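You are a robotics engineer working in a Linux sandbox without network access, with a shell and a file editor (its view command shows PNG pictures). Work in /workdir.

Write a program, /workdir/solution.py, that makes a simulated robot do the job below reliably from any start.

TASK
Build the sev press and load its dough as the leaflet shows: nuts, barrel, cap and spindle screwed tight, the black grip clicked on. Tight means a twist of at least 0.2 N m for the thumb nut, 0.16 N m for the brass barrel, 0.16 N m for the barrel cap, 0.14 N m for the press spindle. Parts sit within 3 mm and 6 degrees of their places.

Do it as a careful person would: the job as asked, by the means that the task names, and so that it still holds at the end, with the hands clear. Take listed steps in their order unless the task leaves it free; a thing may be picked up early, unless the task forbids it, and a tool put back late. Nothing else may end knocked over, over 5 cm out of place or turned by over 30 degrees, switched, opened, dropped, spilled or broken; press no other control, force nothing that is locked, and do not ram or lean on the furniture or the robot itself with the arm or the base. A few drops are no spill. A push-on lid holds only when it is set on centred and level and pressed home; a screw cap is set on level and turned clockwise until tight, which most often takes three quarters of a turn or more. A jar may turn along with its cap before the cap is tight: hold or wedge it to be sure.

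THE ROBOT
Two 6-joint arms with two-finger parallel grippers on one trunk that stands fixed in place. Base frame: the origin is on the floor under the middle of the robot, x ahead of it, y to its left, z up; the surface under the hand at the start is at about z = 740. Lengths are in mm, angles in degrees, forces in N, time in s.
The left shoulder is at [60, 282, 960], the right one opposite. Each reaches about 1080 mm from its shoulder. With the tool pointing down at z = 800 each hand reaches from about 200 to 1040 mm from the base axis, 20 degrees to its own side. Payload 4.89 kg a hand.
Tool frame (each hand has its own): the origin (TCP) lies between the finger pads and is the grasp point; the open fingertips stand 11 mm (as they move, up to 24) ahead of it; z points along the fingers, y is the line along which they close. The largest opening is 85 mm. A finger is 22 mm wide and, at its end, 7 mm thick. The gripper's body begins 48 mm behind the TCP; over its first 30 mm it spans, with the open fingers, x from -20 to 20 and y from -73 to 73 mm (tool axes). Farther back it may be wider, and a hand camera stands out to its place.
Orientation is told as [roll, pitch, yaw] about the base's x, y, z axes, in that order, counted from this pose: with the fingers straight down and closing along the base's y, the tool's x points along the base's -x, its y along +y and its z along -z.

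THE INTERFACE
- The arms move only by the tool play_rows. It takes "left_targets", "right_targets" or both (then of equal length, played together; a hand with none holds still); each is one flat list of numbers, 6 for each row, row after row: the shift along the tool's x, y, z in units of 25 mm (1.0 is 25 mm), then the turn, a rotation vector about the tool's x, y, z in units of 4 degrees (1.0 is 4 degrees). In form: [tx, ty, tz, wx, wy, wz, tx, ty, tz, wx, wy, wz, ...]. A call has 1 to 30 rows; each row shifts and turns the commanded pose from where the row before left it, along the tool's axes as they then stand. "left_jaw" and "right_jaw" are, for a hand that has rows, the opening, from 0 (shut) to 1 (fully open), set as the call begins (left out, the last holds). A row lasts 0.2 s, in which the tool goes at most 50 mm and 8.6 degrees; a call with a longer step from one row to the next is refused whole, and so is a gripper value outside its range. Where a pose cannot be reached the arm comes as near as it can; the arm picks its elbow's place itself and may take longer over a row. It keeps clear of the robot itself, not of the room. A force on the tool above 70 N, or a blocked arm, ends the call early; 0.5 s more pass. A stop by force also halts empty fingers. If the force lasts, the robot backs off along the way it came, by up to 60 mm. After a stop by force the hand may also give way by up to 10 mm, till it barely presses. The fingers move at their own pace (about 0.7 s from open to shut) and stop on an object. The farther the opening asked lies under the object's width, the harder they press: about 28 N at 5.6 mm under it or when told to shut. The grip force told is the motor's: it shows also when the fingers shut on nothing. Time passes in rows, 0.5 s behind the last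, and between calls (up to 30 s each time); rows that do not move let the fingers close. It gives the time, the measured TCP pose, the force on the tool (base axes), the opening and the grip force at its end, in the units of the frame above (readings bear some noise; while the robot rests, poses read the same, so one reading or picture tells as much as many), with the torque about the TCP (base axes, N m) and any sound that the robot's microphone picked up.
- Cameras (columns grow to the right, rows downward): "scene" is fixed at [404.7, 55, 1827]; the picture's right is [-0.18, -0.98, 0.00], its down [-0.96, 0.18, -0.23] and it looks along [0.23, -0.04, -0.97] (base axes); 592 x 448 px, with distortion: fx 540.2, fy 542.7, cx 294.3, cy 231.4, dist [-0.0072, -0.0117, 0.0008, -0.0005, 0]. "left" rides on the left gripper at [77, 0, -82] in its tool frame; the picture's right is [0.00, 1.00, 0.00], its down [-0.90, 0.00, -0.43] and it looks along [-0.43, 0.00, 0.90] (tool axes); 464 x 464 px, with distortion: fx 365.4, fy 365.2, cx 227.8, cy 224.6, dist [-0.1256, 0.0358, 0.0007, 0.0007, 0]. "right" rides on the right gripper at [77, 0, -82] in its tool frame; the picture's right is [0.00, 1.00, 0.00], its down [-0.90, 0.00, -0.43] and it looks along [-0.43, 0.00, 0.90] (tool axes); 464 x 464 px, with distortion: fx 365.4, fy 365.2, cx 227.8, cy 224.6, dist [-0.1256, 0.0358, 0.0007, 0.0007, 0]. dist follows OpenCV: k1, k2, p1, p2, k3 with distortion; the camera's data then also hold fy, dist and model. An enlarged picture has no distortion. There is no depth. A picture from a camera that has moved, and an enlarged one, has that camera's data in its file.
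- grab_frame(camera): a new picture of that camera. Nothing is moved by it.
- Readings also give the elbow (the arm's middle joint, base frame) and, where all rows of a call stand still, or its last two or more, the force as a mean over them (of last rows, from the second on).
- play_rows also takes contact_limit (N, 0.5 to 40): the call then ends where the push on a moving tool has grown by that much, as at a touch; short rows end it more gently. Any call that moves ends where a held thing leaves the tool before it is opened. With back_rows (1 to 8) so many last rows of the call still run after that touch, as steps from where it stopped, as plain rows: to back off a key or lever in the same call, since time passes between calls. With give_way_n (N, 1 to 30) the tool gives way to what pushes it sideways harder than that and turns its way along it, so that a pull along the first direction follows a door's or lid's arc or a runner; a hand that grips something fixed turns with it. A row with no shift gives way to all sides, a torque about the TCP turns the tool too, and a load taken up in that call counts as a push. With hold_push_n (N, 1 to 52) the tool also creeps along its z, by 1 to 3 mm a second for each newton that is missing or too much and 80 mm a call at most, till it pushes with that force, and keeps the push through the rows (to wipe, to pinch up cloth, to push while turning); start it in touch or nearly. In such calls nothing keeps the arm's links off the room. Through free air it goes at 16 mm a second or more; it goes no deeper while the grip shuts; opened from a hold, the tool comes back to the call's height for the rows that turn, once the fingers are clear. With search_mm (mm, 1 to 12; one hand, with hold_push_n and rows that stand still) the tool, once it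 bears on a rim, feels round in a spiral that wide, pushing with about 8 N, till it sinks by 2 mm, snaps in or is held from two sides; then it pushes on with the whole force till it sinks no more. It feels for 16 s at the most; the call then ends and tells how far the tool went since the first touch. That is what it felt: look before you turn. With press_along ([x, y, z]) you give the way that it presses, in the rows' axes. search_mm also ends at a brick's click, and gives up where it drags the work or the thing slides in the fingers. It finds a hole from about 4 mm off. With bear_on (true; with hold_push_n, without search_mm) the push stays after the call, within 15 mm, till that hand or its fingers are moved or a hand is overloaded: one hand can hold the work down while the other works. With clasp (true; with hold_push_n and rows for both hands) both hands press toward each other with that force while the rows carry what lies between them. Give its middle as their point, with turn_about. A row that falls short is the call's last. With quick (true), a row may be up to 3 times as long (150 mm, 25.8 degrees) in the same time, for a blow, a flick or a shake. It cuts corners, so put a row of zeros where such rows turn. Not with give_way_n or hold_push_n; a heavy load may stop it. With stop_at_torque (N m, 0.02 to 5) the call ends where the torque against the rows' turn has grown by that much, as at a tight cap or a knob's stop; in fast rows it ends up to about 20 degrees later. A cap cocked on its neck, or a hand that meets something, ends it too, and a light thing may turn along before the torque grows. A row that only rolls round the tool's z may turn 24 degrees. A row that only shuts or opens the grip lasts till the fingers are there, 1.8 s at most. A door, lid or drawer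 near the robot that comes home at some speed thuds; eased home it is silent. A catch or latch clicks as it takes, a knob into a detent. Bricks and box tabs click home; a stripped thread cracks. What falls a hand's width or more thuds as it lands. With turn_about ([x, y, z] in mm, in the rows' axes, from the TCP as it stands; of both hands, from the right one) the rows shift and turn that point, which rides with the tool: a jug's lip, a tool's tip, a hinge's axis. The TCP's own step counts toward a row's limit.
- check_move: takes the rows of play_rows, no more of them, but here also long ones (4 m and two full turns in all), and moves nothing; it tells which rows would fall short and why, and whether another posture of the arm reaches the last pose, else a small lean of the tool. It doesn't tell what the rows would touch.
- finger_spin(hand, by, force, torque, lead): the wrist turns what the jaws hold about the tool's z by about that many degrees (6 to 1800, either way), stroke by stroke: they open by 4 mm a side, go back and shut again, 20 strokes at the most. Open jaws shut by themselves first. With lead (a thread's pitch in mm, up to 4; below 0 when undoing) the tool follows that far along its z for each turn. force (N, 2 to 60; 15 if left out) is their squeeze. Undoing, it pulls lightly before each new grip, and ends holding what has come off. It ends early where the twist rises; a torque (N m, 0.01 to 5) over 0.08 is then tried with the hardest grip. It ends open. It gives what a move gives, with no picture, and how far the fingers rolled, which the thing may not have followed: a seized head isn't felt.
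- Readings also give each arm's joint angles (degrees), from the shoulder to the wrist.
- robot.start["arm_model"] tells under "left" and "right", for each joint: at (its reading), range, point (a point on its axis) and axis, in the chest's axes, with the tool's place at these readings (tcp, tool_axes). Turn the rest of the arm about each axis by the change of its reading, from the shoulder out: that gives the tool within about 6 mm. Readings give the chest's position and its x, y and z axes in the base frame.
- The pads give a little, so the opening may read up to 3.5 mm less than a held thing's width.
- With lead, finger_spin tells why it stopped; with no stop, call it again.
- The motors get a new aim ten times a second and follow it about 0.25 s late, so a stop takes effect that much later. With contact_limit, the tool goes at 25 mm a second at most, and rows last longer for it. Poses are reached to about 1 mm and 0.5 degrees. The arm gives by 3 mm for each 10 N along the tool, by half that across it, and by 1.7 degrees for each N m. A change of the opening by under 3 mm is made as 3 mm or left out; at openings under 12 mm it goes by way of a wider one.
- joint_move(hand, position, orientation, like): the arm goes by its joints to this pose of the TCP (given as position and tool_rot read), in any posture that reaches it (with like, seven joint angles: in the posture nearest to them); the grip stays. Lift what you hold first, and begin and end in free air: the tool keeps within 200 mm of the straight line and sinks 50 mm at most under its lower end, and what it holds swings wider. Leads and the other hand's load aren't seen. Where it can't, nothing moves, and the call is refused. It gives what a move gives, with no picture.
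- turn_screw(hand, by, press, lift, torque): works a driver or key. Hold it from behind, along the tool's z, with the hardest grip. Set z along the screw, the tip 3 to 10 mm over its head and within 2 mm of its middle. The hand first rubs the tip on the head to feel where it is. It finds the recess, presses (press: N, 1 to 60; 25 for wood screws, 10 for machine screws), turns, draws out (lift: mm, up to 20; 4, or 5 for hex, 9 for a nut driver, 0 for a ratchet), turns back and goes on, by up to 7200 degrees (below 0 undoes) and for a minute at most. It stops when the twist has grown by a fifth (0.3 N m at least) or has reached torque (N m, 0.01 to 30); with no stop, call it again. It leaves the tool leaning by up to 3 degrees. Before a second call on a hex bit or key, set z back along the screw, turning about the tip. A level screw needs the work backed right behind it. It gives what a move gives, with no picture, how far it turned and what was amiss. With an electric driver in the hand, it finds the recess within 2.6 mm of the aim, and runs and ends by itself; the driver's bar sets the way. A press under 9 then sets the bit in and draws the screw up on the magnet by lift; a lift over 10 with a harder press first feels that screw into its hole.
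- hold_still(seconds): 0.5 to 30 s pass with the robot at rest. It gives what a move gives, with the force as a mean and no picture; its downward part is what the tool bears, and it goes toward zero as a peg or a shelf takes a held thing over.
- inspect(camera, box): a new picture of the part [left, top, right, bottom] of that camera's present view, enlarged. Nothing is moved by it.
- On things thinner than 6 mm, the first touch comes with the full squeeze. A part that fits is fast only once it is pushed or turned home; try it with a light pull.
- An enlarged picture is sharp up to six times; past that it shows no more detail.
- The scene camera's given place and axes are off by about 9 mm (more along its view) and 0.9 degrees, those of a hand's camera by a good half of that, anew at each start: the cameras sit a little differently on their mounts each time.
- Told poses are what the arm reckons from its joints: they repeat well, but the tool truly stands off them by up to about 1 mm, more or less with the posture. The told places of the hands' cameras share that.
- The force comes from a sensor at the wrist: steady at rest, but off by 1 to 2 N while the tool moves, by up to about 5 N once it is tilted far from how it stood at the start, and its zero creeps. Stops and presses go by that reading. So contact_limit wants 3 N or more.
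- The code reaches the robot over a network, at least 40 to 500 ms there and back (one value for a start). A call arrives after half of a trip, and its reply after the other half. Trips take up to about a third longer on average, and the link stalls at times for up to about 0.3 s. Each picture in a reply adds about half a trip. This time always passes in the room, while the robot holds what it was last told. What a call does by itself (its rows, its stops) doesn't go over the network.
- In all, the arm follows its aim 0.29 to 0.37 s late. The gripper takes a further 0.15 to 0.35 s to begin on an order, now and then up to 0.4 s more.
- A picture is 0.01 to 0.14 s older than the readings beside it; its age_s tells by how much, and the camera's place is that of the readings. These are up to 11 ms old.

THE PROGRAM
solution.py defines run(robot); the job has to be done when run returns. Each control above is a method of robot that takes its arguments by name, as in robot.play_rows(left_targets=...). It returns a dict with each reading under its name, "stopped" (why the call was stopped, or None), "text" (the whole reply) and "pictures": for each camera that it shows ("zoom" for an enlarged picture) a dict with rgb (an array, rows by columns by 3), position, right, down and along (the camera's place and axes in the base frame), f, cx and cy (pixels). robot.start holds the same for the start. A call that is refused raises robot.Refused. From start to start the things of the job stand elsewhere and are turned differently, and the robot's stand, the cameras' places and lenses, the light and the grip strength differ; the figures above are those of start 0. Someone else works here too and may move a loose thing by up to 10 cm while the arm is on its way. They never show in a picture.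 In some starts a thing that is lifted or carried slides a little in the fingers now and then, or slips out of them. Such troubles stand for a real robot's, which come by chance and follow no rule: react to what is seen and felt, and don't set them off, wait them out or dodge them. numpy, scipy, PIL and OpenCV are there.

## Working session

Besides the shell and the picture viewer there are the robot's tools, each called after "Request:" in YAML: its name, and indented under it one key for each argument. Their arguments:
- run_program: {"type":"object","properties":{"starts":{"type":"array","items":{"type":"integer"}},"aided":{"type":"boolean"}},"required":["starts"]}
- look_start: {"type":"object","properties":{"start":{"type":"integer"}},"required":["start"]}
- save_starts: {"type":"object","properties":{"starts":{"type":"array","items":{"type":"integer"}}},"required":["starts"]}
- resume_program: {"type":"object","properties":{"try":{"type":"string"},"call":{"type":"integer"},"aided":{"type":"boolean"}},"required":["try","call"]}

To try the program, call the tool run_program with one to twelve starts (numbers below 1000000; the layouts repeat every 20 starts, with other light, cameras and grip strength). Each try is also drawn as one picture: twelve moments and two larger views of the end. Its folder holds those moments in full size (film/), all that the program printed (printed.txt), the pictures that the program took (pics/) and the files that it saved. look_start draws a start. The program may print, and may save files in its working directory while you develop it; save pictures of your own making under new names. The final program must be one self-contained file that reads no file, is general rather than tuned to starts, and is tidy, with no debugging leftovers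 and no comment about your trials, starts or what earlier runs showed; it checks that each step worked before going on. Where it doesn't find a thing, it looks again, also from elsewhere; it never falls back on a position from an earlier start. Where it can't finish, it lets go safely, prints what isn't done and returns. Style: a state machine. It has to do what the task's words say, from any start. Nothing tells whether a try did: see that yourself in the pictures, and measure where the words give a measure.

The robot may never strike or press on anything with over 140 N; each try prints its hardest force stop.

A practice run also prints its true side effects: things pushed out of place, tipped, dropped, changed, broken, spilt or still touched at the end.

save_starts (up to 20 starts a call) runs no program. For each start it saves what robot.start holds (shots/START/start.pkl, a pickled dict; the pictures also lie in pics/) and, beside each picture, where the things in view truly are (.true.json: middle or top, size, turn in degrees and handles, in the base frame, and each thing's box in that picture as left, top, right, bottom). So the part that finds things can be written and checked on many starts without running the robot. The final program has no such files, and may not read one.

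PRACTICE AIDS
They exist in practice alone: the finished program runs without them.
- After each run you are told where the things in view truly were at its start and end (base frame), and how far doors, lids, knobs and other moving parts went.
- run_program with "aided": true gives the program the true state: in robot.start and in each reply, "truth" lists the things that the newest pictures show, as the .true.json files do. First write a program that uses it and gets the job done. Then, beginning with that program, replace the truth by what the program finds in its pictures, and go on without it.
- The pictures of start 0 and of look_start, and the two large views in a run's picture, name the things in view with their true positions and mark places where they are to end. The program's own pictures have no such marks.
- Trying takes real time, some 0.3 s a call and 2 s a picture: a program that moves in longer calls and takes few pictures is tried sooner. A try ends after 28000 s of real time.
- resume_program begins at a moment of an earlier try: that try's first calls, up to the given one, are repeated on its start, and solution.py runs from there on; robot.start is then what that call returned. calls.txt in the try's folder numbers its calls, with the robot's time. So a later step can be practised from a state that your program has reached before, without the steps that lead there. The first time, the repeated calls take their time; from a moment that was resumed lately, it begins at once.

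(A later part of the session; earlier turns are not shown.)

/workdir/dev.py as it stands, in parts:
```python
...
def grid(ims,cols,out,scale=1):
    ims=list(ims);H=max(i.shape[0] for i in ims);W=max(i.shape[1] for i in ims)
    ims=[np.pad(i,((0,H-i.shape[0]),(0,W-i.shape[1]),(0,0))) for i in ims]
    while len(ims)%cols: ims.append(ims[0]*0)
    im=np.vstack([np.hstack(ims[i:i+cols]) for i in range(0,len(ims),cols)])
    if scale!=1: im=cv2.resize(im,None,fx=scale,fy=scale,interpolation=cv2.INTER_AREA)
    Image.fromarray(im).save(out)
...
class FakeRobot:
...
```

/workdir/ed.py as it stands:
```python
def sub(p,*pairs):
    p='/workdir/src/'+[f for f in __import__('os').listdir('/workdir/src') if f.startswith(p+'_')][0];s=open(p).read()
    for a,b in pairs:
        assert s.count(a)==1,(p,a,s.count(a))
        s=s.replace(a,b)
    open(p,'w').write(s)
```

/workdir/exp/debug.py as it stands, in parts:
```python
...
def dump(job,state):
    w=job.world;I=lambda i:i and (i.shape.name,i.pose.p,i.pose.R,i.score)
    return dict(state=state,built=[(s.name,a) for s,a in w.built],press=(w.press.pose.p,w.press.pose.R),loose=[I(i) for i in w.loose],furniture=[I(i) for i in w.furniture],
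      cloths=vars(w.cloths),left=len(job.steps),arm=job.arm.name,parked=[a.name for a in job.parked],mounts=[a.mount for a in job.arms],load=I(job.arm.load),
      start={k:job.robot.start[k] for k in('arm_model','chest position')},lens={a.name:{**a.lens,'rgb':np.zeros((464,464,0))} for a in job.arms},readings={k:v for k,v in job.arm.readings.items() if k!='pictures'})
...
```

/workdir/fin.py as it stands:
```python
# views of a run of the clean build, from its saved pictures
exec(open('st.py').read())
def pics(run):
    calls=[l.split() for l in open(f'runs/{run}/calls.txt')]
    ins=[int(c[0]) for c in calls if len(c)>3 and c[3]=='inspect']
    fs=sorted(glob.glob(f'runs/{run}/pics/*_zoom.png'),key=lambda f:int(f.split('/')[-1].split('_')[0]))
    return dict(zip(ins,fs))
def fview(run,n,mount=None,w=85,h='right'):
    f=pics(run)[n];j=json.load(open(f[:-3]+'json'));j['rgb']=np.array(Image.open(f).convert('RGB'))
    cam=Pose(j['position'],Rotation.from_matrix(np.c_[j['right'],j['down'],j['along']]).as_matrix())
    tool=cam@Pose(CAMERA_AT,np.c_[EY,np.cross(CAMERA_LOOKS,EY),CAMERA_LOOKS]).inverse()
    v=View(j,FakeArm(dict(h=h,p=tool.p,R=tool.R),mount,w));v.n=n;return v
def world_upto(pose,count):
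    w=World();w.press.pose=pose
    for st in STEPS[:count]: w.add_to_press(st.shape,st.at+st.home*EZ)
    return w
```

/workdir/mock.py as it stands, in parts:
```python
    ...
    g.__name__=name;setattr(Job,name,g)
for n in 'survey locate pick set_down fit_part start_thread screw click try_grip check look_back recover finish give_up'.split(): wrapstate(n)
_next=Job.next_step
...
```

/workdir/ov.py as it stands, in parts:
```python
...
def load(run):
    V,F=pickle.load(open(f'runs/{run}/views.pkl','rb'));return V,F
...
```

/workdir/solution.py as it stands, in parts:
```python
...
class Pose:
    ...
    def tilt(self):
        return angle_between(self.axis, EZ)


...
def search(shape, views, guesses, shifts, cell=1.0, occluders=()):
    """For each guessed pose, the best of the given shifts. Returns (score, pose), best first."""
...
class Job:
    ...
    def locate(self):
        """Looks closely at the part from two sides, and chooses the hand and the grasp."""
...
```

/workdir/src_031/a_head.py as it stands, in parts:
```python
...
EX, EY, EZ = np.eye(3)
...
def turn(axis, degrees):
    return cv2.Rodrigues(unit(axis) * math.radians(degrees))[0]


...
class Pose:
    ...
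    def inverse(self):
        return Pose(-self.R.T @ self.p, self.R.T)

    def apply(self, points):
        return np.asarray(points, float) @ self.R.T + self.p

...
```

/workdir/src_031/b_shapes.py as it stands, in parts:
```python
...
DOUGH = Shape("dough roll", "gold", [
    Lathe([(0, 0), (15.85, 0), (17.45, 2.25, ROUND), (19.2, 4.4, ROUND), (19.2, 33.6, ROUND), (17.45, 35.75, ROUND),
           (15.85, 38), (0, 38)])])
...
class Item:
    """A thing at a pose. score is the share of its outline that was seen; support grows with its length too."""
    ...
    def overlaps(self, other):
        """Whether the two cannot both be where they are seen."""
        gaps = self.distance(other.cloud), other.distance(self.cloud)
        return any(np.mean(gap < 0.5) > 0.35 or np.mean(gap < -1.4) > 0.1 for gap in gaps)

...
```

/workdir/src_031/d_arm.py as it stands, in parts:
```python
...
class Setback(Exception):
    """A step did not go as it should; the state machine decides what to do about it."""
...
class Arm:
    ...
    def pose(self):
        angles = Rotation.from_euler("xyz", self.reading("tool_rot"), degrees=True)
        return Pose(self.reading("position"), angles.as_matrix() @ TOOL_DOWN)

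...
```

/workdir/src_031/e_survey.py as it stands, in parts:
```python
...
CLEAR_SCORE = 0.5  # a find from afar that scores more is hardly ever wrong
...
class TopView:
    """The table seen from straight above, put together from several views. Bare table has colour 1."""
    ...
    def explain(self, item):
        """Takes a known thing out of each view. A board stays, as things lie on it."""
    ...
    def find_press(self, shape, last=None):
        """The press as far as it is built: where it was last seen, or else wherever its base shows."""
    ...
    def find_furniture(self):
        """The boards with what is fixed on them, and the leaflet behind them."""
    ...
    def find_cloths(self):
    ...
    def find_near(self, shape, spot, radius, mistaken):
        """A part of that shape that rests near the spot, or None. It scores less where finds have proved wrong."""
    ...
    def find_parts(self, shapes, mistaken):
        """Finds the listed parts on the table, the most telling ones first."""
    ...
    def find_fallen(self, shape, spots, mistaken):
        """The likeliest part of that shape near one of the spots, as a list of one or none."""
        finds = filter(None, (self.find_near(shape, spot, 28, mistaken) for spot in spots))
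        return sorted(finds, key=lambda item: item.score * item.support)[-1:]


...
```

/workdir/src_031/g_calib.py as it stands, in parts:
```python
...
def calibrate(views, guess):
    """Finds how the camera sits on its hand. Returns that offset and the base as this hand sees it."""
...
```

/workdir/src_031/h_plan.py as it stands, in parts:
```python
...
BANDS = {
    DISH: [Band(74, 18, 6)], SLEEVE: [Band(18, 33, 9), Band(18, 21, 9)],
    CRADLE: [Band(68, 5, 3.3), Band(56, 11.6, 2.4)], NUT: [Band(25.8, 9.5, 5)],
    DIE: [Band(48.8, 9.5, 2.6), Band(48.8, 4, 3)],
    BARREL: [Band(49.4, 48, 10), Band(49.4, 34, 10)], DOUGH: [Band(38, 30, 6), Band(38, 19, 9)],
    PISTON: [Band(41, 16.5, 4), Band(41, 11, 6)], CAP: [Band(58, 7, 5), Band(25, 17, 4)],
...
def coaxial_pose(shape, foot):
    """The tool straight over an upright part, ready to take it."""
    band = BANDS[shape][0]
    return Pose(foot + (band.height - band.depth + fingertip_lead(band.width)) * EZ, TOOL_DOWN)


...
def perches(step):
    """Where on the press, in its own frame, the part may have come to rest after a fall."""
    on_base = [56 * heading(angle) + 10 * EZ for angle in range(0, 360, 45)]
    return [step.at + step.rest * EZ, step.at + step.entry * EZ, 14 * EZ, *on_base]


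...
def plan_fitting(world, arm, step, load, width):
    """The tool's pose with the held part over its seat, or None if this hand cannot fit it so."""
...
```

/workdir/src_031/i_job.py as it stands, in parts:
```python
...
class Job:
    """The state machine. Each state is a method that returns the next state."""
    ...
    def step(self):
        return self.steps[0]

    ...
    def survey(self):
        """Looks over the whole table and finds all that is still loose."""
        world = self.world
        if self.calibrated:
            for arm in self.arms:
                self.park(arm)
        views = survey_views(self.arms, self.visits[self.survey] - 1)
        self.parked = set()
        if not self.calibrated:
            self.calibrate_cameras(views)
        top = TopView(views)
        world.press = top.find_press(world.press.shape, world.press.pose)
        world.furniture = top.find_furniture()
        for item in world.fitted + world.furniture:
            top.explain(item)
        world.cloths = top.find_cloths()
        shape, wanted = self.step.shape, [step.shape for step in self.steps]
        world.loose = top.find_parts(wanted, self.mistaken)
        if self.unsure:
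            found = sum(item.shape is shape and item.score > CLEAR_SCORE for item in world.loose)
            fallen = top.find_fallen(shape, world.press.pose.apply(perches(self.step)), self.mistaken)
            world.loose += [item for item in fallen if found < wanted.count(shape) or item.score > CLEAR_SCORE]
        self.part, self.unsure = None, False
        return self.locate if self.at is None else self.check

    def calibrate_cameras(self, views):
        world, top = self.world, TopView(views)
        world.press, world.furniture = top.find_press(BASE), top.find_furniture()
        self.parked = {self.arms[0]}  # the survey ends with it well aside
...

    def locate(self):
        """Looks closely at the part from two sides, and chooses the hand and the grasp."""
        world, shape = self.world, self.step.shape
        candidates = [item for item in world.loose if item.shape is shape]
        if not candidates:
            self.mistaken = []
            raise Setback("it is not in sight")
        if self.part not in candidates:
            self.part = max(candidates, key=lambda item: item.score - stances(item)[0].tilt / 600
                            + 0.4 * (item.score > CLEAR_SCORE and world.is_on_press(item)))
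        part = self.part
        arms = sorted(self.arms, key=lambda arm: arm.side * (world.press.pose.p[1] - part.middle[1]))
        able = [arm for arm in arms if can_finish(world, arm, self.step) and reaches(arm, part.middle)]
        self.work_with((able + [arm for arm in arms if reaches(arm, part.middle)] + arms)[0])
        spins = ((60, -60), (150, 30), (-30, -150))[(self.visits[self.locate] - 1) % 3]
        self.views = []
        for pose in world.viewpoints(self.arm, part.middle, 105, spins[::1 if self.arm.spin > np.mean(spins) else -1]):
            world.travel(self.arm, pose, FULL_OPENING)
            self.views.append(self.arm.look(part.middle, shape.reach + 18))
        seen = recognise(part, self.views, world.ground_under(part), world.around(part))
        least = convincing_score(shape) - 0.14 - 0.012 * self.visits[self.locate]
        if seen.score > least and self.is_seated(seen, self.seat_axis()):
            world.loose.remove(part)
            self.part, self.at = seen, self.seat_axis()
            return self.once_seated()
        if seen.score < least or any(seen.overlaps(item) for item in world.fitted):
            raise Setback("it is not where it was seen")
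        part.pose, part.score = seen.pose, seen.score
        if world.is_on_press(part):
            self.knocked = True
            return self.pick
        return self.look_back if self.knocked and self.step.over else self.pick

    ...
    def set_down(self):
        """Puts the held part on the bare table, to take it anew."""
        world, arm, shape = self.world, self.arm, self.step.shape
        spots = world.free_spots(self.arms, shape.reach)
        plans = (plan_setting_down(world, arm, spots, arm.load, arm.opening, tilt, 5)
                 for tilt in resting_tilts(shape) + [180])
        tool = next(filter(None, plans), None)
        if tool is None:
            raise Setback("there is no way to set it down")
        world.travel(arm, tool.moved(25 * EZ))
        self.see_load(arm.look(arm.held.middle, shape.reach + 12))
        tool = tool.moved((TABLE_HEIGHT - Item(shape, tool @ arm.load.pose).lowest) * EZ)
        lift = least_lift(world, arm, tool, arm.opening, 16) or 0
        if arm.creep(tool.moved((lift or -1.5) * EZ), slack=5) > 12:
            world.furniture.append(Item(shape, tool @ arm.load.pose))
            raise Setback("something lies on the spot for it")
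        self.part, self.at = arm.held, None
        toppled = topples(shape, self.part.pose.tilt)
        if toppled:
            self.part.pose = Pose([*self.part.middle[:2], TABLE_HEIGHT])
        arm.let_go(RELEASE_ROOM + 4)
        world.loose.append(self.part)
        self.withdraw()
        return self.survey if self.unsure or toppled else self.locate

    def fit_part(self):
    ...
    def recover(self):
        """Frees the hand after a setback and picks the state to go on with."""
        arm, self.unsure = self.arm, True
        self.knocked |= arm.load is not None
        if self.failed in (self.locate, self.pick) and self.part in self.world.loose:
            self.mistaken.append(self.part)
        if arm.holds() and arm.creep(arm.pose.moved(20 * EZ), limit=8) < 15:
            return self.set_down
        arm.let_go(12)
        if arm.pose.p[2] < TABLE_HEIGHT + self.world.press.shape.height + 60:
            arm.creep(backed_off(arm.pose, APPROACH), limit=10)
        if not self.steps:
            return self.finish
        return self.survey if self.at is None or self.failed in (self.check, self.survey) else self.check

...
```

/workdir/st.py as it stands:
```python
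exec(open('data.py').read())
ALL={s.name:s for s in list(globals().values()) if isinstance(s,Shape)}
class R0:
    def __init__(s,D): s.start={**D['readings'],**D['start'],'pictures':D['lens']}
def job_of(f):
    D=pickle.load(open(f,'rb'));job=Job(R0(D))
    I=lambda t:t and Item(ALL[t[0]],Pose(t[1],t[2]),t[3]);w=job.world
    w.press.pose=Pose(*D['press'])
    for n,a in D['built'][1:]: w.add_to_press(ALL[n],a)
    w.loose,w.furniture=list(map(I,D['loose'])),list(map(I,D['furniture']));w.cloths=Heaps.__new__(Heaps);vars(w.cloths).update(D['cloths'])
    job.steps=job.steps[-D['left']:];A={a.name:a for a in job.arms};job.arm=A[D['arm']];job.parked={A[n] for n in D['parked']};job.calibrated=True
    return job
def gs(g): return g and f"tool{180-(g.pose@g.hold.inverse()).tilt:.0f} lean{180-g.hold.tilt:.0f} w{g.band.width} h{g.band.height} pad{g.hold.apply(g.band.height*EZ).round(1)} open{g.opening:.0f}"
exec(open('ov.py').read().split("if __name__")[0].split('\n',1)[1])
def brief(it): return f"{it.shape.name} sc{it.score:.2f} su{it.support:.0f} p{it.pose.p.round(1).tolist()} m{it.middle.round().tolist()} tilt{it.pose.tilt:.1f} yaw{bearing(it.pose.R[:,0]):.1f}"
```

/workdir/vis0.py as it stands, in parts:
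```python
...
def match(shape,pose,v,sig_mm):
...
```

View /workdir/v/a.png

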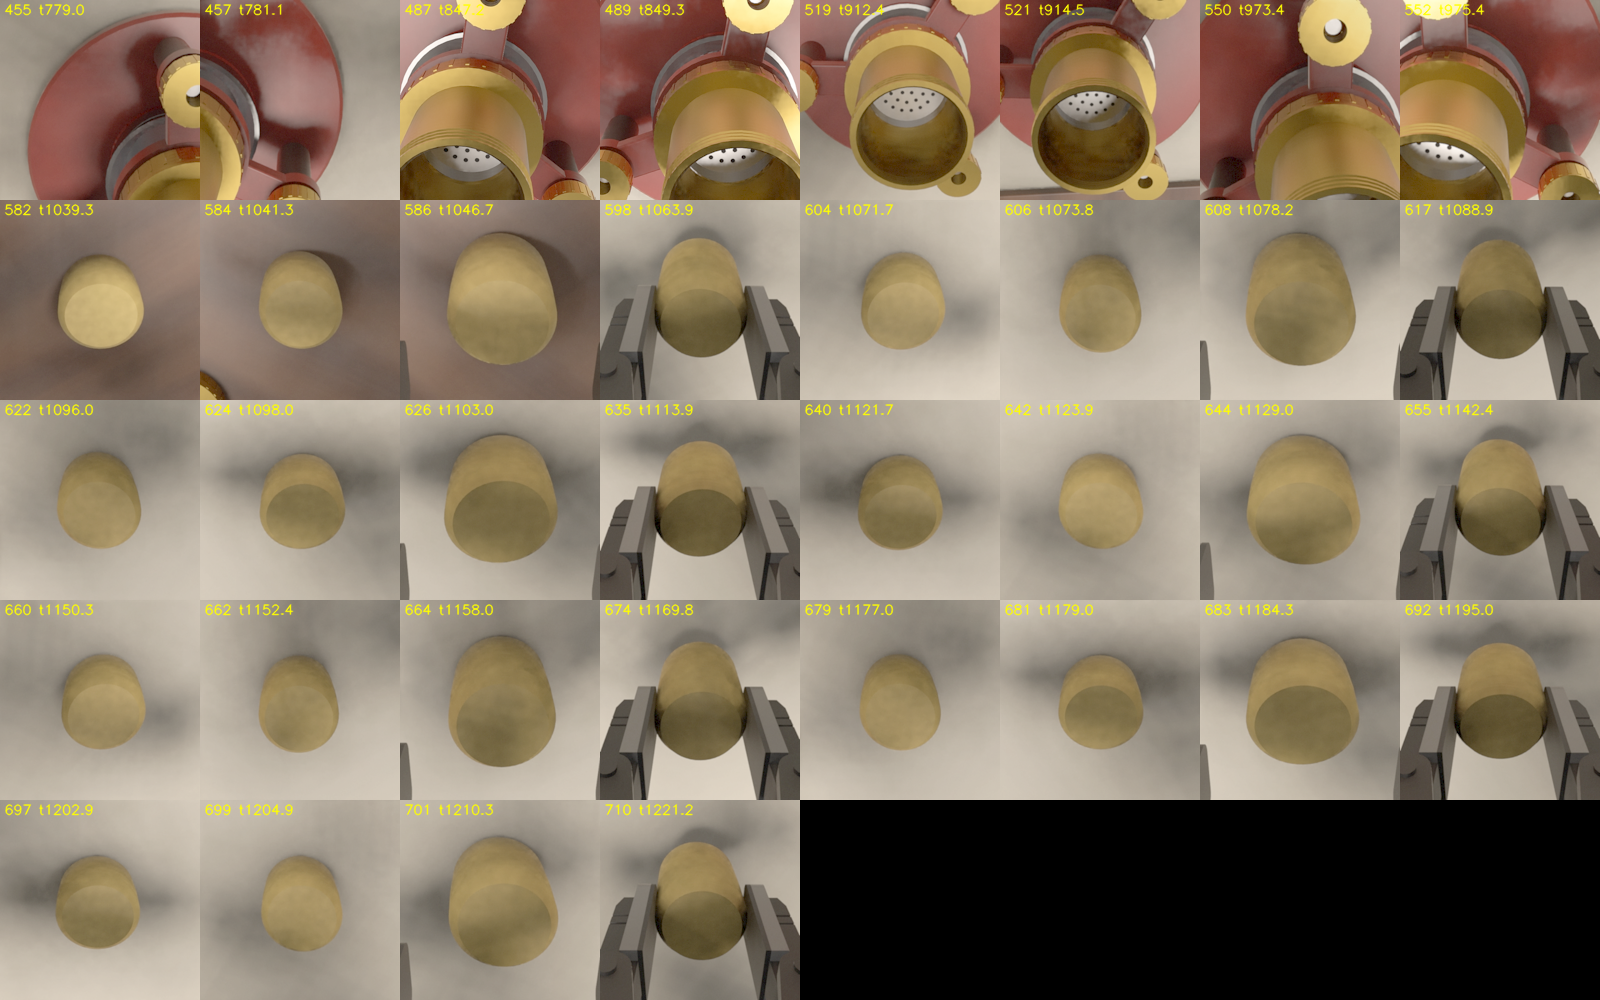

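```bash
cd /workdir && cat >> fin.py <<'EOF'
def hand_of(f):
    j=json.load(open(f[:-3]+'json'));return j
def mounts_of(run,base):
    f=f'v/mounts_{run}.pkl'
    if not os.path.exists(f):
        P=pics(run);ns=[n for n in P if n>24][:10]
        pickle.dump({h:calibrate([fview(run,n,h=h) for n in g],base)[0] for h,g in(('right',ns[:5]),('left',ns[5:]))},open(f,'wb'))
    return pickle.load(open(f,'rb'))
def survey_of(run,after,M):
    ns=[n for n in pics(run) if n>after][:16]
    return [fview(run,n,M[h],h=h) for n,h in zip(ns,['left','right']*8)]
EOF
cat > t48.py <<'EOF'
exec(open('fin.py').read())
run='032_start174';base=Pose([619,5,740],turn(EZ,-4));M=mounts_of(run,base)
job=Job(FakeRobot(14));job.steps=job.steps[10:];step=job.step
w=world_upto(base,10);mist=[]
for after in (428,458,490,522,553):
    views=survey_of(run,after,M);top=TopView(views)
    w.press=top.find_press(w.press.shape,w.press.pose);w.furniture=top.find_furniture()
    for it in w.fitted+w.furniture: top.explain(it)
    w.cloths=top.find_cloths()
    if not mist: mist=[Item(DOUGH,Pose([643,-313,749]))]
    w.loose=top.find_parts([DOUGH],mist);f=top.find_fallen(DOUGH,w.press.pose.apply(perches(step)),mist)
    print(after,views[0].n,views[-1].n,'\n  parts',*map(brief,w.loose),'\n  fallen',*map(brief,f))
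    band=BANDS[DOUGH][0];load=Item(DOUGH,coaxial_pose(DOUGH,np.zeros(3)).inverse())
    a=plan_fitting(w,job.arms[1],step,load,38);w.loose+=f;b=plan_fitting(w,job.arms[1],step,load,38)
    print('  fitting without/with the fallen find:',a is not None,b is not None);mist+=f
EOF
python t48.py; python - <<'EOF'
exec(open('fin.py').read())
run='032_start173';P=pics(run);T={int(l.split()[0]):l.split()[1] for l in open(f'runs/{run}/calls.txt')}
out=[n for n,f in P.items() if 418<n<660 and json.load(open(f[:-3]+'json'))['f']>400]
ims=[tag((np.sqrt(np.array(Image.open(P[n]).convert('RGB').resize((200,200)))/255.)*255).astype(np.uint8),f'{n} t{T[n]}') for n in out]
grid(ims,8,'v/a.png')
EOF
```

```text
428 430 452 
  parts dough roll sc0.35 su26 p[536.7, -278.4, 789.2] m[532.0, -280.0, 771.0] tilt164.3 yaw-1.5 
  fallen dough roll sc0.36 su27 p[665.1, -9.5, 775.3] m[672.0, -4.0, 792.0] tilt27.0 yaw45.9
  fitting without/with the fallen find: True True
458 462 484 
  parts dough roll sc0.36 su124 p[641.0, -312.6, 749.7] m[641.0, -313.0, 769.0] tilt0.6 yaw-0.0 
  fallen dough roll sc0.48 su28 p[621.8, 8.9, 802.2] m[626.0, 17.0, 785.0] tilt152.1 yaw-120.1
  fitting without/with the fallen find: True True
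490 494 516 
  parts dough roll sc0.40 su149 p[640.4, -312.5, 785.9] m[642.0, -313.0, 767.0] tilt175.4 yaw-179.9 
  fallen dough roll sc0.41 su38 p[616.8, -1.9, 904.5] m[613.0, 1.0, 886.0] tilt165.2 yaw-61.4
  fitting without/with the fallen find: True False
522 525 547 
  parts dough roll sc0.34 su25 p[536.8, -278.3, 789.0] m[532.0, -280.0, 771.0] tilt163.8 yaw-1.5 
  fallen dough roll sc0.35 su36 p[622.1, -17.5, 757.3] m[618.0, -19.0, 776.0] tilt12.2 yaw-0.6
  fitting without/with the fallen find: True True
553 557 579 
  parts dough roll sc0.37 su121 p[640.4, -312.9, 787.2] m[640.0, -313.0, 768.0] tilt179.2 yaw180.0 
  fallen dough roll sc0.36 su19 p[624.7, 5.7, 853.6] m[628.0, 5.0, 835.0] tilt170.0 yaw-178.9
  fitting without/with the fallen find: True True
```

View /workdir/v/a.png

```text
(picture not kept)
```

```bash
cd /workdir; md5sum solution.py final_031.py; diff -r src src_031 && echo same; python - <<'EOF'
import re,glob,collections
import numpy as np
real=collections.defaultdict(list);fake=collections.defaultdict(list)
for f in sorted(glob.glob('runs/0[23]*/log.txt')):
    if not re.search(r'runs/0(26|27|30)',f): continue
    for l in open(f):
        m=re.match(r'  > locate.recognise v\[.*?\] (.*?) sc(\S+) su(\S+) p(\[.*?\]) tilt(\S+) yaw\S+(?: TRUE (\[.*?\]) tilt(\S+))?',l)
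        if not m: continue
        name,sc,su=m[1],float(m[2]),float(m[3]);p=np.array(eval(m[4]));t=float(m[5])
        ok=m[6] and min(abs(t-float(m[7])),abs(180-t-float(m[7])))<12 and np.linalg.norm(p-eval(m[6]))<37
        (real if ok else fake)[name].append((sc,int(su)))
for n in real:
    print(n,len(real[n]),'real weakest',sorted(real[n],key=lambda x:x[1])[:5],'\n     other best',sorted(fake[n])[-7:])
EOF
```

```text
2fcc7eaf22347d2d2f925884747ba55f  solution.py
2fcc7eaf22347d2d2f925884747ba55f  final_031.py
same
catch dish 39 real weakest [(0.26, 0), (0.77, 193), (0.8, 206), (0.82, 214), (0.82, 214)] 
     other best [(0.3, 0)]
leg sleeve 109 real weakest [(0.7, 98), (0.73, 108), (0.72, 110), (0.77, 115), (0.79, 115)] 
     other best [(0.27, 12), (0.38, 33), (0.4, 35), (0.72, 129), (0.83, 158), (0.83, 159), (0.84, 158)]
cradle 52 real weakest [(0.64, 225), (0.68, 235), (0.68, 235), (0.68, 239), (0.61, 281)] 
     other best [(0.64, 225)]
thumb nut 106 real weakest [(0.81, 119), (0.77, 125), (0.79, 127), (0.79, 127), (0.79, 128)] 
     other best [(0.14, -43), (0.24, -7)]
steel die 33 real weakest [(0.64, 163), (0.71, 187), (0.73, 203), (0.73, 203), (0.73, 206)] 
     other best [(0.3, -2)]
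brass barrel 57 real weakest [(0.71, 165), (0.7, 177), (0.69, 181), (0.69, 188), (0.72, 191)] 
     other best [(0.14, -68), (0.16, -24), (0.28, 8), (0.36, 23)]
dough roll 31 real weakest [(0.63, 56), (0.82, 122), (0.7, 123), (0.72, 123), (0.72, 123)] 
     other best [(0.79, 145)]
white piston 33 real weakest [(0.7, 123), (0.7, 134), (0.83, 144), (0.73, 153), (0.76, 160)] 
     other best [(0.39, 55), (0.4, 19), (0.45, 50), (0.46, 54), (0.47, 56), (0.47, 58), (0.57, 52)]
barrel cap 53 real weakest [(0.55, 91), (0.61, 109), (0.64, 121), (0.66, 127), (0.66, 127)] 
     other best [(0.44, 24), (0.66, 127), (0.66, 127), (0.67, 131), (0.67, 133), (0.67, 133), (0.68, 135)]
press spindle 38 real weakest [(0.52, 89), (0.53, 91), (0.58, 93), (0.58, 106), (0.58, 114)] 
     other best [(0.25, 13), (0.29, 12), (0.32, 9), (0.33, 10), (0.38, 16), (0.39, 22), (0.48, 69)]
black hand grip 28 real weakest [(0.63, 139), (0.72, 156), (0.71, 156), (0.73, 160), (0.73, 162)] 
     other best [(0.35, 20), (0.38, 19)]
```

```bash
cd /workdir && python - <<'EOF'
from ed import sub
sub('e',('''        """The likeliest part of that shape near one of the spots, as a list of one or none."""
        finds = filter(None, (self.find_near(shape, spot, 28, mistaken) for spot in spots))
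        return sorted(finds, key=lambda item: item.score * item.support)[-1:]
''','''        """The likeliest part of that shape near one of the spots, or None."""
        finds = filter(None, (self.find_near(shape, spot, 28, mistaken) for spot in spots))
        return max(finds, key=lambda item: item.score * item.support, default=None)
'''))
sub('i',('''        world.loose = top.find_parts(wanted, self.mistaken)
        if self.unsure:
            found = sum(item.shape is shape and item.score > CLEAR_SCORE for item in world.loose)
            fallen = top.find_fallen(shape, world.press.pose.apply(perches(self.step)), self.mistaken)
            world.loose += [item for item in fallen if found < wanted.count(shape) or item.score > CLEAR_SCORE]
        self.part, self.unsure = None, False
        return self.locate if self.at is None else self.check
''','''        world.loose = top.find_parts(wanted, self.mistaken)
        may_have_fallen, self.part, self.unsure = self.unsure, None, False
        if self.at is not None:
            return self.check
        if may_have_fallen:
            found = sum(item.shape is shape and item.score > CLEAR_SCORE for item in world.loose)
            self.part = top.find_fallen(shape, world.press.pose.apply(perches(self.step)), self.mistaken)
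            if self.part and (found < wanted.count(shape) or self.part.score > CLEAR_SCORE):
                return self.search_press
        return self.locate
'''),
('''    def locate(self):
        """Looks closely at the part from two sides, and chooses the hand and the grasp."""
        world, shape = self.world, self.step.shape
        candidates = [item for item in world.loose if item.shape is shape]
''','''    def search_press(self):
        """Tells whether the part has fallen onto the press; from afar, the press itself can look like it."""
        self.world.loose.append(self.part)
        next_state = self.examine(self.visits[self.search_press])
        if next_state is None:
            self.world.loose.remove(self.part)
            self.mistaken.append(self.part)
        return next_state or self.locate

    def locate(self):
        """Chooses a loose part for this step and makes sure of it."""
        world = self.world
        candidates = [item for item in world.loose if item.shape is self.step.shape]
'''),
('''        part = self.part
        arms = sorted(''','''        next_state = self.examine(self.visits[self.locate])
        if next_state is None:
            raise Setback("it is not where it was seen")
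        return next_state

    def examine(self, attempt):
        """Chooses a hand and looks closely at the part from two sides. Returns the next state if the part is there."""
        world, part, shape = self.world, self.part, self.step.shape
        arms = sorted('''),
('''(-30, -150))[(self.visits[self.locate] - 1) % 3]''','''(-30, -150))[(attempt - 1) % 3]'''),
('''0.14 - 0.012 * self.visits[self.locate]''','''0.14 - 0.012 * attempt'''),
('''        if seen.score < least or any(seen.overlaps(item) for item in world.fitted):
            raise Setback("it is not where it was seen")
''','''        if seen.score < least or seen.support < 40 or any(seen.overlaps(item) for item in world.fitted):
            return None
'''),
('''        return self.survey if self.unsure or toppled else self.locate
''','''        return self.survey if self.unsure or toppled or self.visits[self.set_down] > 2 else self.locate
'''),
('''        if self.failed in (self.locate, self.pick) and self.part in self.world.loose:
            self.mistaken.append(self.part)
''','''        hard_to_take = self.failed == self.pick and self.visits[self.pick] > 2
        if (hard_to_take or self.failed in (self.locate, self.search_press)) and self.part in self.world.loose:
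            self.mistaken.append(self.part)
'''))
EOF
sed -i "s/for n in 'survey locate pick/for n in 'survey search_press locate pick/" exp/debug.py
cat mock.py | cut -c1-220; cat exp/fault.py; awk 'length>120' src/*
```

```text
# kinematic mock with simple seats and faked vision
exec(open('data.py').read())
import sys,traceback
class Refused(Exception): pass
def layout_items(s):
    K=found(s);fur=[i for i in K if i.shape in(BOARD,HOLDER,RAILS,LEAFLET)]
    foot=np.mean([b.pose.p for b in fur if b.shape is BOARD],axis=0)+158*EX
    fur.append(Item(WALL,Pose(foot+185*EX)))
    fits=[Item(SHAPES[n],Pose(p,R),sc) for n,p,R,sc,_,_ in pickle.load(open(f'v/fits{s}.pkl','rb'))]
    loose=[]
    for t in truth(s):
        sh=NAMES.get(t['name'])
        if sh in(None,BASE): continue
        c=true_middle(t)
        f=[i for i in fits if i.shape is sh and np.linalg.norm(i.middle-c)<12]
        if f: loose.append(f[0])
        else: loose.append(Item(sh,Pose([c[0],c[1],t['foot_top_z'][0]],turn(EZ,t['yaw']+(0 if sh is CRADLE else 0)))))
    if '-i' in sys.argv:
        for i in loose:
            if i.shape in(DISH,CRADLE,DIE,CAP,GRIP,BARREL) and i.shape.name.split()[-1] not in os.environ.get('SKIP',''):
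                low=i.lowest;m=i.middle;R=turn(EZ,bearing(i.pose.R[:,0]))@turn(EY,180)
                if i.shape is CRADLE: m=np.array([500,330,0.]) if s%2 else m;low=740 if s%2 else 757
                i.pose=Pose([m[0],m[1],low+i.shape.height],R)
    return true_base(s),fur,loose
class Sim:
    Refused=Refused
    def __init__(s,n):
        s.start=pickle.load(open(f'/workdir/shots/{n}/start.pkl','rb'));s.r=dict(s.start);s.r.update(stopped=None,text='');s.t=0;s.calls=0
        s.base,s.fur,s.loose=layout_items(n);s.items=[Item(BASE,s.base)]+s.loose
        s.H={}
        for h in('left','right'):
            s.H[h]=dict(pose=Pose(s.r[h+'_position'],Rotation.from_euler('xyz',s.r[h+'_tool_rot'],degrees=True).as_matrix()@TOOL_DOWN),w=85.,g=0,held=None,T=0)
        s.turned={};s.warn=set()
    def rep(s,**k):
        s.calls+=1;s.r['t']=round(s.t,1);s.r.pop('heard',None);s.r['stopped']=None
        for h,H in s.H.items():
            s.r[h+'_position']=H['pose'].p.round(1).tolist();s.r[h+'_tool_rot']=Rotation.from_matrix(H['pose'].R@TOOL_DOWN).as_euler('xyz',degrees=True).round(1).tolist()
            s.r[h+'_gripper_width']=round(H['w'],1);s.r[h+'_gripper_force']=H['g'];s.r[h+'_ft_torque']=[0,0,H['T']]
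        s.r.update(k);return dict(s.r)
    def seat(s,it):
        if it.shape in REVERSIBLE and it.pose.tilt>170:
            F=Pose(it.shape.height*EZ,turn(EX,180));it.pose=it.pose@F
            for H in s.H.values():
                if H['held'] and H['held'][0] is it: H['held']=(it,H['held'][1]@F)
        loc=s.base.local(it.pose.p)
        for st in STEPS:
            if st.shape is it.shape and np.linalg.norm(loc[:2]-st.at[:2])<2.5 and it.pose.tilt<6: return st
    def floor(s,it):
        st=s.seat(it)
        if st: return 740+st.rest-(s.turned.get(it,0)/360*st.thread.pitch if st.thread else 0)-it.pose.p[2]
        return 740-it.lowest
    def jaw(s,H,w):
        if H['held'] and w>H['w']:
            it=H['held'][0];H['held']=None;H['T']=0;st=s.seat(it);d=s.floor(it)
            if d<-3 and not(st and -d<st.drop+2): print('      !! dropped',it.shape.name,round(d,1))
            it.pose=it.pose.moved(d*EZ)
            if not it.shape.can_lie and 20<it.pose.tilt<90:
                print('      topple',it.shape.name,'from',round(it.pose.tilt),'lift',round(-d,1))
                it.pose=Pose([*(it.middle-unit(it.pose.axis*[1,1,0])*.7*it.shape.radius)[:2],740],swing(it.pose.axis,EZ)@it.pose.R)
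            if not it.shape.can_lie and 90<it.pose.tilt<160:
                it.pose=Pose([*(it.middle+unit(it.pose.axis*[1,1,0])*.7*it.shape.radius)[:2],740+it.shape.height],swing(it.pose.axis,-EZ)@it.pose.R)
            if st:
                it.pose=Pose([*s.base.apply(st.at)[:2],it.pose.p[2]],swing(it.pose.axis,EZ)@it.pose.R)
        if H['held']: return
        if w<H['w']:
            best=None
            for it in s.items[1:]:
                if it.gap(H['pose'].p)>60: continue
                cl=np.vstack([x.surface(1.) for x in it.shape.solids])
                L=H['pose'].local(it.pose.apply(cl));tip=fingertip_lead(H['w']-10)
                m=(abs(L[:,0])<11)&(L[:,2]<tip-.3)&(L[:,2]>tip-38)&(abs(L[:,1])<H['w']/2+1)
                if m.any():
                    wd=np.ptp(L[m,1]);m=m&(L[:,2]<fingertip_lead(wd)-.2)
                    if m.any() and (best is None or np.ptp(L[m,1])>best[0]): best=(np.ptp(L[m,1]),it,(L[m,1].max()+L[m,1].min())/2)
            if best and best[0]>w:
                wd,it,off=best
                if abs(off)>1.5: print('      !! off centre',it.shape.name,round(off,1))
                H['w']=wd-1;H['g']=2 if it.shape is DOUGH else 28;H['held']=(it,H['pose'].inverse()@it.pose);return
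        H['w']=w;H['g']=28 if w==0 else 0
    def collide(s,h,H,pose):
        B=hand_balls(round(H['w']));P=pose.apply(B[:,:3]);r=B[:,3]
        for it in s.items+s.fur:
            if H['held'] and it is H['held'][0]: continue
            if (it.gap(P)-r).min()<0:
                d=(it.distance(P)-r).min()
                if d<-.4: return f'{h} hand in {it.shape.name} {d:.0f}'
            if H['held'] and not s.seat(H['held'][0]):
                c=(pose@H['held'][1]).apply(H['held'][0].shape.cloud)
                if it.gap(c).min()<0 and it.distance(c).min()<-2.5: return f'{H["held"][0].shape.name} in {it.shape.name}'
        if (P[:,2]-r).min()<739.7: return f'{h} hand in table'
        o=s.H['left' if h=='right' else 'right']['pose']
        if np.linalg.norm(o.p-pose.p)<230: return 'hands close'
    def play_rows(s,**k):
        stopped=None;extra={};n=0
        for h,H in s.H.items():
            if h+'_targets' not in k: continue
            rows=np.array(k[h+'_targets']).reshape(-1,6)*([25]*3+[4]*3);assert 1<=len(rows)<=30
            for w in rows:
                if np.linalg.norm(w[:3])>50 or np.linalg.norm(w[3:])>max(8.6,24*(not np.any(w[:5]))): raise Refused(str(w))
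            if h+'_jaw' in k: assert 0<=k[h+'_jaw']<=1;s.jaw(H,85*k[h+'_jaw'])
            if 'hold_push_n' in k and H['held']:
                it=H['held'][0];d=s.floor(it)
                if d>-20: H['pose']=H['pose'].moved(d*EZ);it.pose=H['pose']@H['held'][1]
            if k.get('hold_push_n',0)>25 and H['w']==0:
                g=[i for i in s.items if i.shape is GRIP][0];g.pose=Pose([*g.pose.p[:2],924],g.pose.R);extra['heard']='a click'
            about=Pose(k.get('turn_about',(0,0,0)))
            for w in rows:
                sub=max(1,int(np.linalg.norm(w[:3])/(0.5 if 'contact_limit' in k else 12)));n+=max(1,np.linalg.norm(w[:3])/5) if 'contact_limit' in k else 1
                for j in range(sub):
                    Rs=Rotation.from_rotvec(w[3:]/sub,degrees=True).as_matrix()
                    back=Rotation.from_rotvec(-w[3:]/sub*j,degrees=True).as_matrix()
                    new=H['pose']@about@Pose(back@w[:3]/sub,Rs)@about.inverse()
                    if ARMS[h].posture(new).margin<-3 and (h,'reach') not in s.warn: s.warn.add((h,'reach'));print('      !! out of reach',h,new.p.round(),ARMS[h].posture(new).angles.round())
                    if H['held']:
                        s.seat(H['held'][0]);it,rel=H['held'];old=it.pose;it.pose=new@rel;st=s.seat(it)
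                        if st and st.thread and it.pose.p[2]<740+st.rest+5:
                            a=-rotvec(it.pose.R@old.R.T)[2];tot=(st.rest-st.home)/st.thread.pitch*360
                            if s.floor(it)>-1.5 or s.turned.get(it,0)>10:
                                s.turned[it]=min(max(s.turned.get(it,0)+a,0),tot)
                                if s.turned[it]>10 and new.p[2]-H['pose'].p[2]>.2: it.pose=old;stopped='touch';break
                                new=new.moved(s.floor(it)*EZ);it.pose=new@rel
                                H['T']=.02+max(0,s.turned[it]-tot+30)*.01
                                if H['T']>k.get('stop_at_torque',9): H['pose']=new;stopped='torque';break
                        elif s.floor(it)>0 and new.p[2]<H['pose'].p[2]-.01:
                            if 'contact_limit' not in k: print('      !! pressed',it.shape.name)
                            it.pose=old;stopped='touch';break
                    c=s.collide(h,H,new)
                    if c and 'contact_limit' in k:
                        print('      (touch)',c) if 'black hand' not in c else 0;stopped='touch'
                        if H['held']: it.pose=old
                        break
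                    if c and c not in s.warn: s.warn.add(c);print('      !!',c,new.p.round(),STATE[0])
                    H['pose']=new
                if stopped: break
        s.t+=.9+.2*n/sum(h+'_targets' in k for h in s.H);return s.rep(stopped=stopped,**extra)
    def finger_spin(s,hand,by,force,lead):
        H=s.H[hand];it,rel=H['held'];s.turned[it]=0;H['pose']=H['pose'].moved(8*EZ);it.pose=H['pose']@rel;print('      undo');return s.rep()
    def inspect(s,camera,box):
        assert 0<=box[0]<box[2]<=464 and 0<=box[1]<box[3]<=464,box
        s.t+=.5;return dict(s.rep(),pictures={'zoom':None})
class View:
    def __init__(s,p,arm): s.hand=arm.name;s.told=Pose()
    def mottling(s,*a): return 0
def fit(shape,views,pose,*a,**k):
    if shape.name=='press': return Item(shape,SIM.base,.8,100)
    mid=pose.apply(shape.middle)
    it=min((i for i in SIM.items if i.shape is shape),key=lambda i:np.linalg.norm(i.middle-mid))
    if np.linalg.norm(it.middle-mid)>25: return Item(shape,pose,.1,0)
    ax=it.pose.axis
    if shape in REVERSIBLE and ax@pose.axis<0: ax=-ax
    R=swing(pose.axis,ax)@pose.R
    if shape.period:
        a=rotvec(R.T@it.pose.R)[2];R=R@turn(EZ,wrap(a,shape.period))
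    return Item(shape,Pose(it.middle-R@shape.middle,R),.8,100)
def best_fit(shape,views,guesses,*a,**k): return fit(shape,views,k.get('prior') or guesses[0])
def recognise(item,views,g,occ): return fit(item.shape,views,item.pose)
def calibrate(views,guess): return np.zeros(6),Item(BASE,SIM.base,.8)
class TopView:
    def __init__(s,*a): pass
    def find_press(s,shape,last=None): return Item(shape,SIM.base)
    def find_furniture(s): return list(SIM.fur)
    def explain(s,i): pass
    def find_cloths(s): return None
    def find_fallen(s,*a): return []
    def find_parts(s,shapes,unlike): return [Item(i.shape,i.pose,.7) for i in SIM.loose if not SIM.seat(i) and i.shape in shapes]
STATE=['']
V='-v' in sys.argv
def wrapstate(name):
    f=getattr(Job,name)
    def g(self,*a):
        STATE[0]=name;t=time.process_time()
        try: return f(self,*a)
        finally:
            dt=time.process_time()-t;LOG.append(f'{name}'+(f'/{self.arm.name[0]}' if name=='pick' else '')+(f'({dt:.0f}s)' if dt>4 else ''))
    g.__name__=name;setattr(Job,name,g)
for n in 'survey locate pick set_down fit_part start_thread screw click try_grip check look_back recover finish give_up'.split(): wrapstate(n)
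_next=Job.next_step
def nxt(self):
    L=[l for l in LOG if l not in('locate','fit_part','check','start_thread','screw','click')]
    if V or len(L)>1 or len(LOG)>7: print(f'   {self.step.shape.name} t{SIM.t:.0f}:',' '.join(LOG))
    LOG.clear()
    import io
    with contextlib.redirect_stdout(io.StringIO()): return _next(self)
Job.next_step=nxt
_pg=plan_grasp
def plan_grasp(world,arm,item,*a):
    g=_pg(world,arm,item,*a)
    if g and (V or item.pose.tilt>3 or g.hold.tilt<179):
        tool=g.pose@g.hold.inverse();LOG.append(f'[tilt{item.pose.tilt:.0f} tool{180-tool.tilt:.0f} lean{180-g.hold.tilt:.0f} w{g.band.width} h{g.band.height} open{g.opening:.0f}]')
    return g
if '-k' in sys.argv:
    _tv=World.travel
    def travel(self,arm,goal,opening=None):
        if arm.load and job.step.over and job.step not in DONE and (job.step.shape is not SLEEVE or job.step is STEPS[2]):
            DONE.add(job.step);H=SIM.H[arm.name];it=H['held'][0];_tv(self,arm,goal,opening);H['held']=None;H['w']=0
            it.pose=Pose([480,SIM.base.p[1]+40,740]);u=[i for i in SIM.items if i.shape is job.step.over][0]
            if u.shape is DISH: u.pose=Pose(u.pose.p+11*heading(random.uniform(0,360))+2*EZ,turn(EX,7)@u.pose.R)
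            else: u.pose=Pose([520,SIM.base.p[1]-90,740])
            arm.play([STILL]);raise Setback('injected')
        return _tv(self,arm,goal,opening)
    World.travel=travel;DONE=set();import random
if '-f' in sys.argv: exec(open('exp/fault.py').read());P_DROP=0;P_UNDO=.3
for n in [int(a) for a in sys.argv[1:] if a[0]!='-']:
    print('== layout',n);DONE=set();SIM=Sim(n);LOG=[];job=Job(SIM);ARMS={a.name:a for a in job.arms};SIM.log=print;'-f' in sys.argv and faults(SIM,job);t0=time.time()
    try: job.run()
    except Exception: traceback.print_exc(limit=-4)
    print('  ',' '.join(LOG),f'| sim {SIM.t:.0f}s calls {SIM.calls} real {time.time()-t0:.0f}s')


# ---- development only: faults
import random
def faults(spy,job):
    G=globals();rng=random.Random(str(spy.start['left_position'])+str(spy.start['pictures']['left']['f'])+SALT)
    todo={}
    for k,st in enumerate(STEPS):
        f=[]
        if st.shape in(DISH,CRADLE,DIE,CAP,GRIP) and rng.random()<P_FLIP*(.5 if st.shape is DISH else 1): f.append('flip')
        if rng.random()<P_DROP*(.6 if st.shape in(SLEEVE,NUT) else 1 if k<8 else 1.4): f.append('drop')
        if st.thread and rng.random()<P_UNDO: f.append('undo')
        todo[st]=f
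    print('faults',[(s.shape.name.split()[-1],f) for s,f in todo.items() if f])
    cg=Job.choose_grasp;rt=G['resting_tilts']
    def choose_grasp(self):
        if 'flip' in todo[self.step] and self.part.pose.tilt<20:
            todo[self.step].remove('flip');G['FLIPPING']=True
            w,arm=self.world,self.arm;spots=w.free_spots(self.arms,self.part.shape.reach)
            g=plan_grasp(w,arm,self.part,108,70,lambda load,band:plan_setting_down(w,arm,spots,load,band.width,108,2.5))
            if g:
                spy.log('  FAULT flip');G['resting_tilts']=lambda s:[108];return g,self.set_down
            G['FLIPPING']=False
        return cg(self)
    Job.choose_grasp=choose_grasp
    sv=Job.survey
    def survey(self):
        G['FLIPPING']=False;G['resting_tilts']=rt;return sv(self)
    Job.survey=survey
    tv=World.travel
    def travel(self,arm,goal,opening=None):
        if arm.load and 'drop' in todo[job.step] and not G.get('FLIPPING'):
            todo[job.step].remove('drop');poses=self.route(arm,arm.pose,goal,arm.opening,36)
            near=[i for i,p in enumerate(poses) if np.linalg.norm((p.p-goal.p)[:2])<90];k=rng.choice(near+near[-1:]*2)+1;spy.log(f'  FAULT drop at {k}/{len(poses)}')
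            arm.follow(poses[:k]);arm.play([STILL],arm.opening+9);arm.set_jaws(DOUGH_OPENING if job.step.shape is DOUGH else 0)
            raise Setback('injected drop')
        return tv(self,arm,goal,opening)
    World.travel=travel
    ns=Job.next_step
    def next_step(self):
        if 'undo' in todo[self.step]:
            todo[self.step].remove('undo');spy.log('  FAULT undo')
            self.fast=False;self.part=Item(self.step.shape,Pose(self.seat_foot(self.step.home)));self.world.loose.append(self.part);self.at=None
            return self.locate
        return ns(self)
    Job.next_step=next_step
SALT='b';P_FLIP=.08;P_DROP=.24;P_UNDO=0
```

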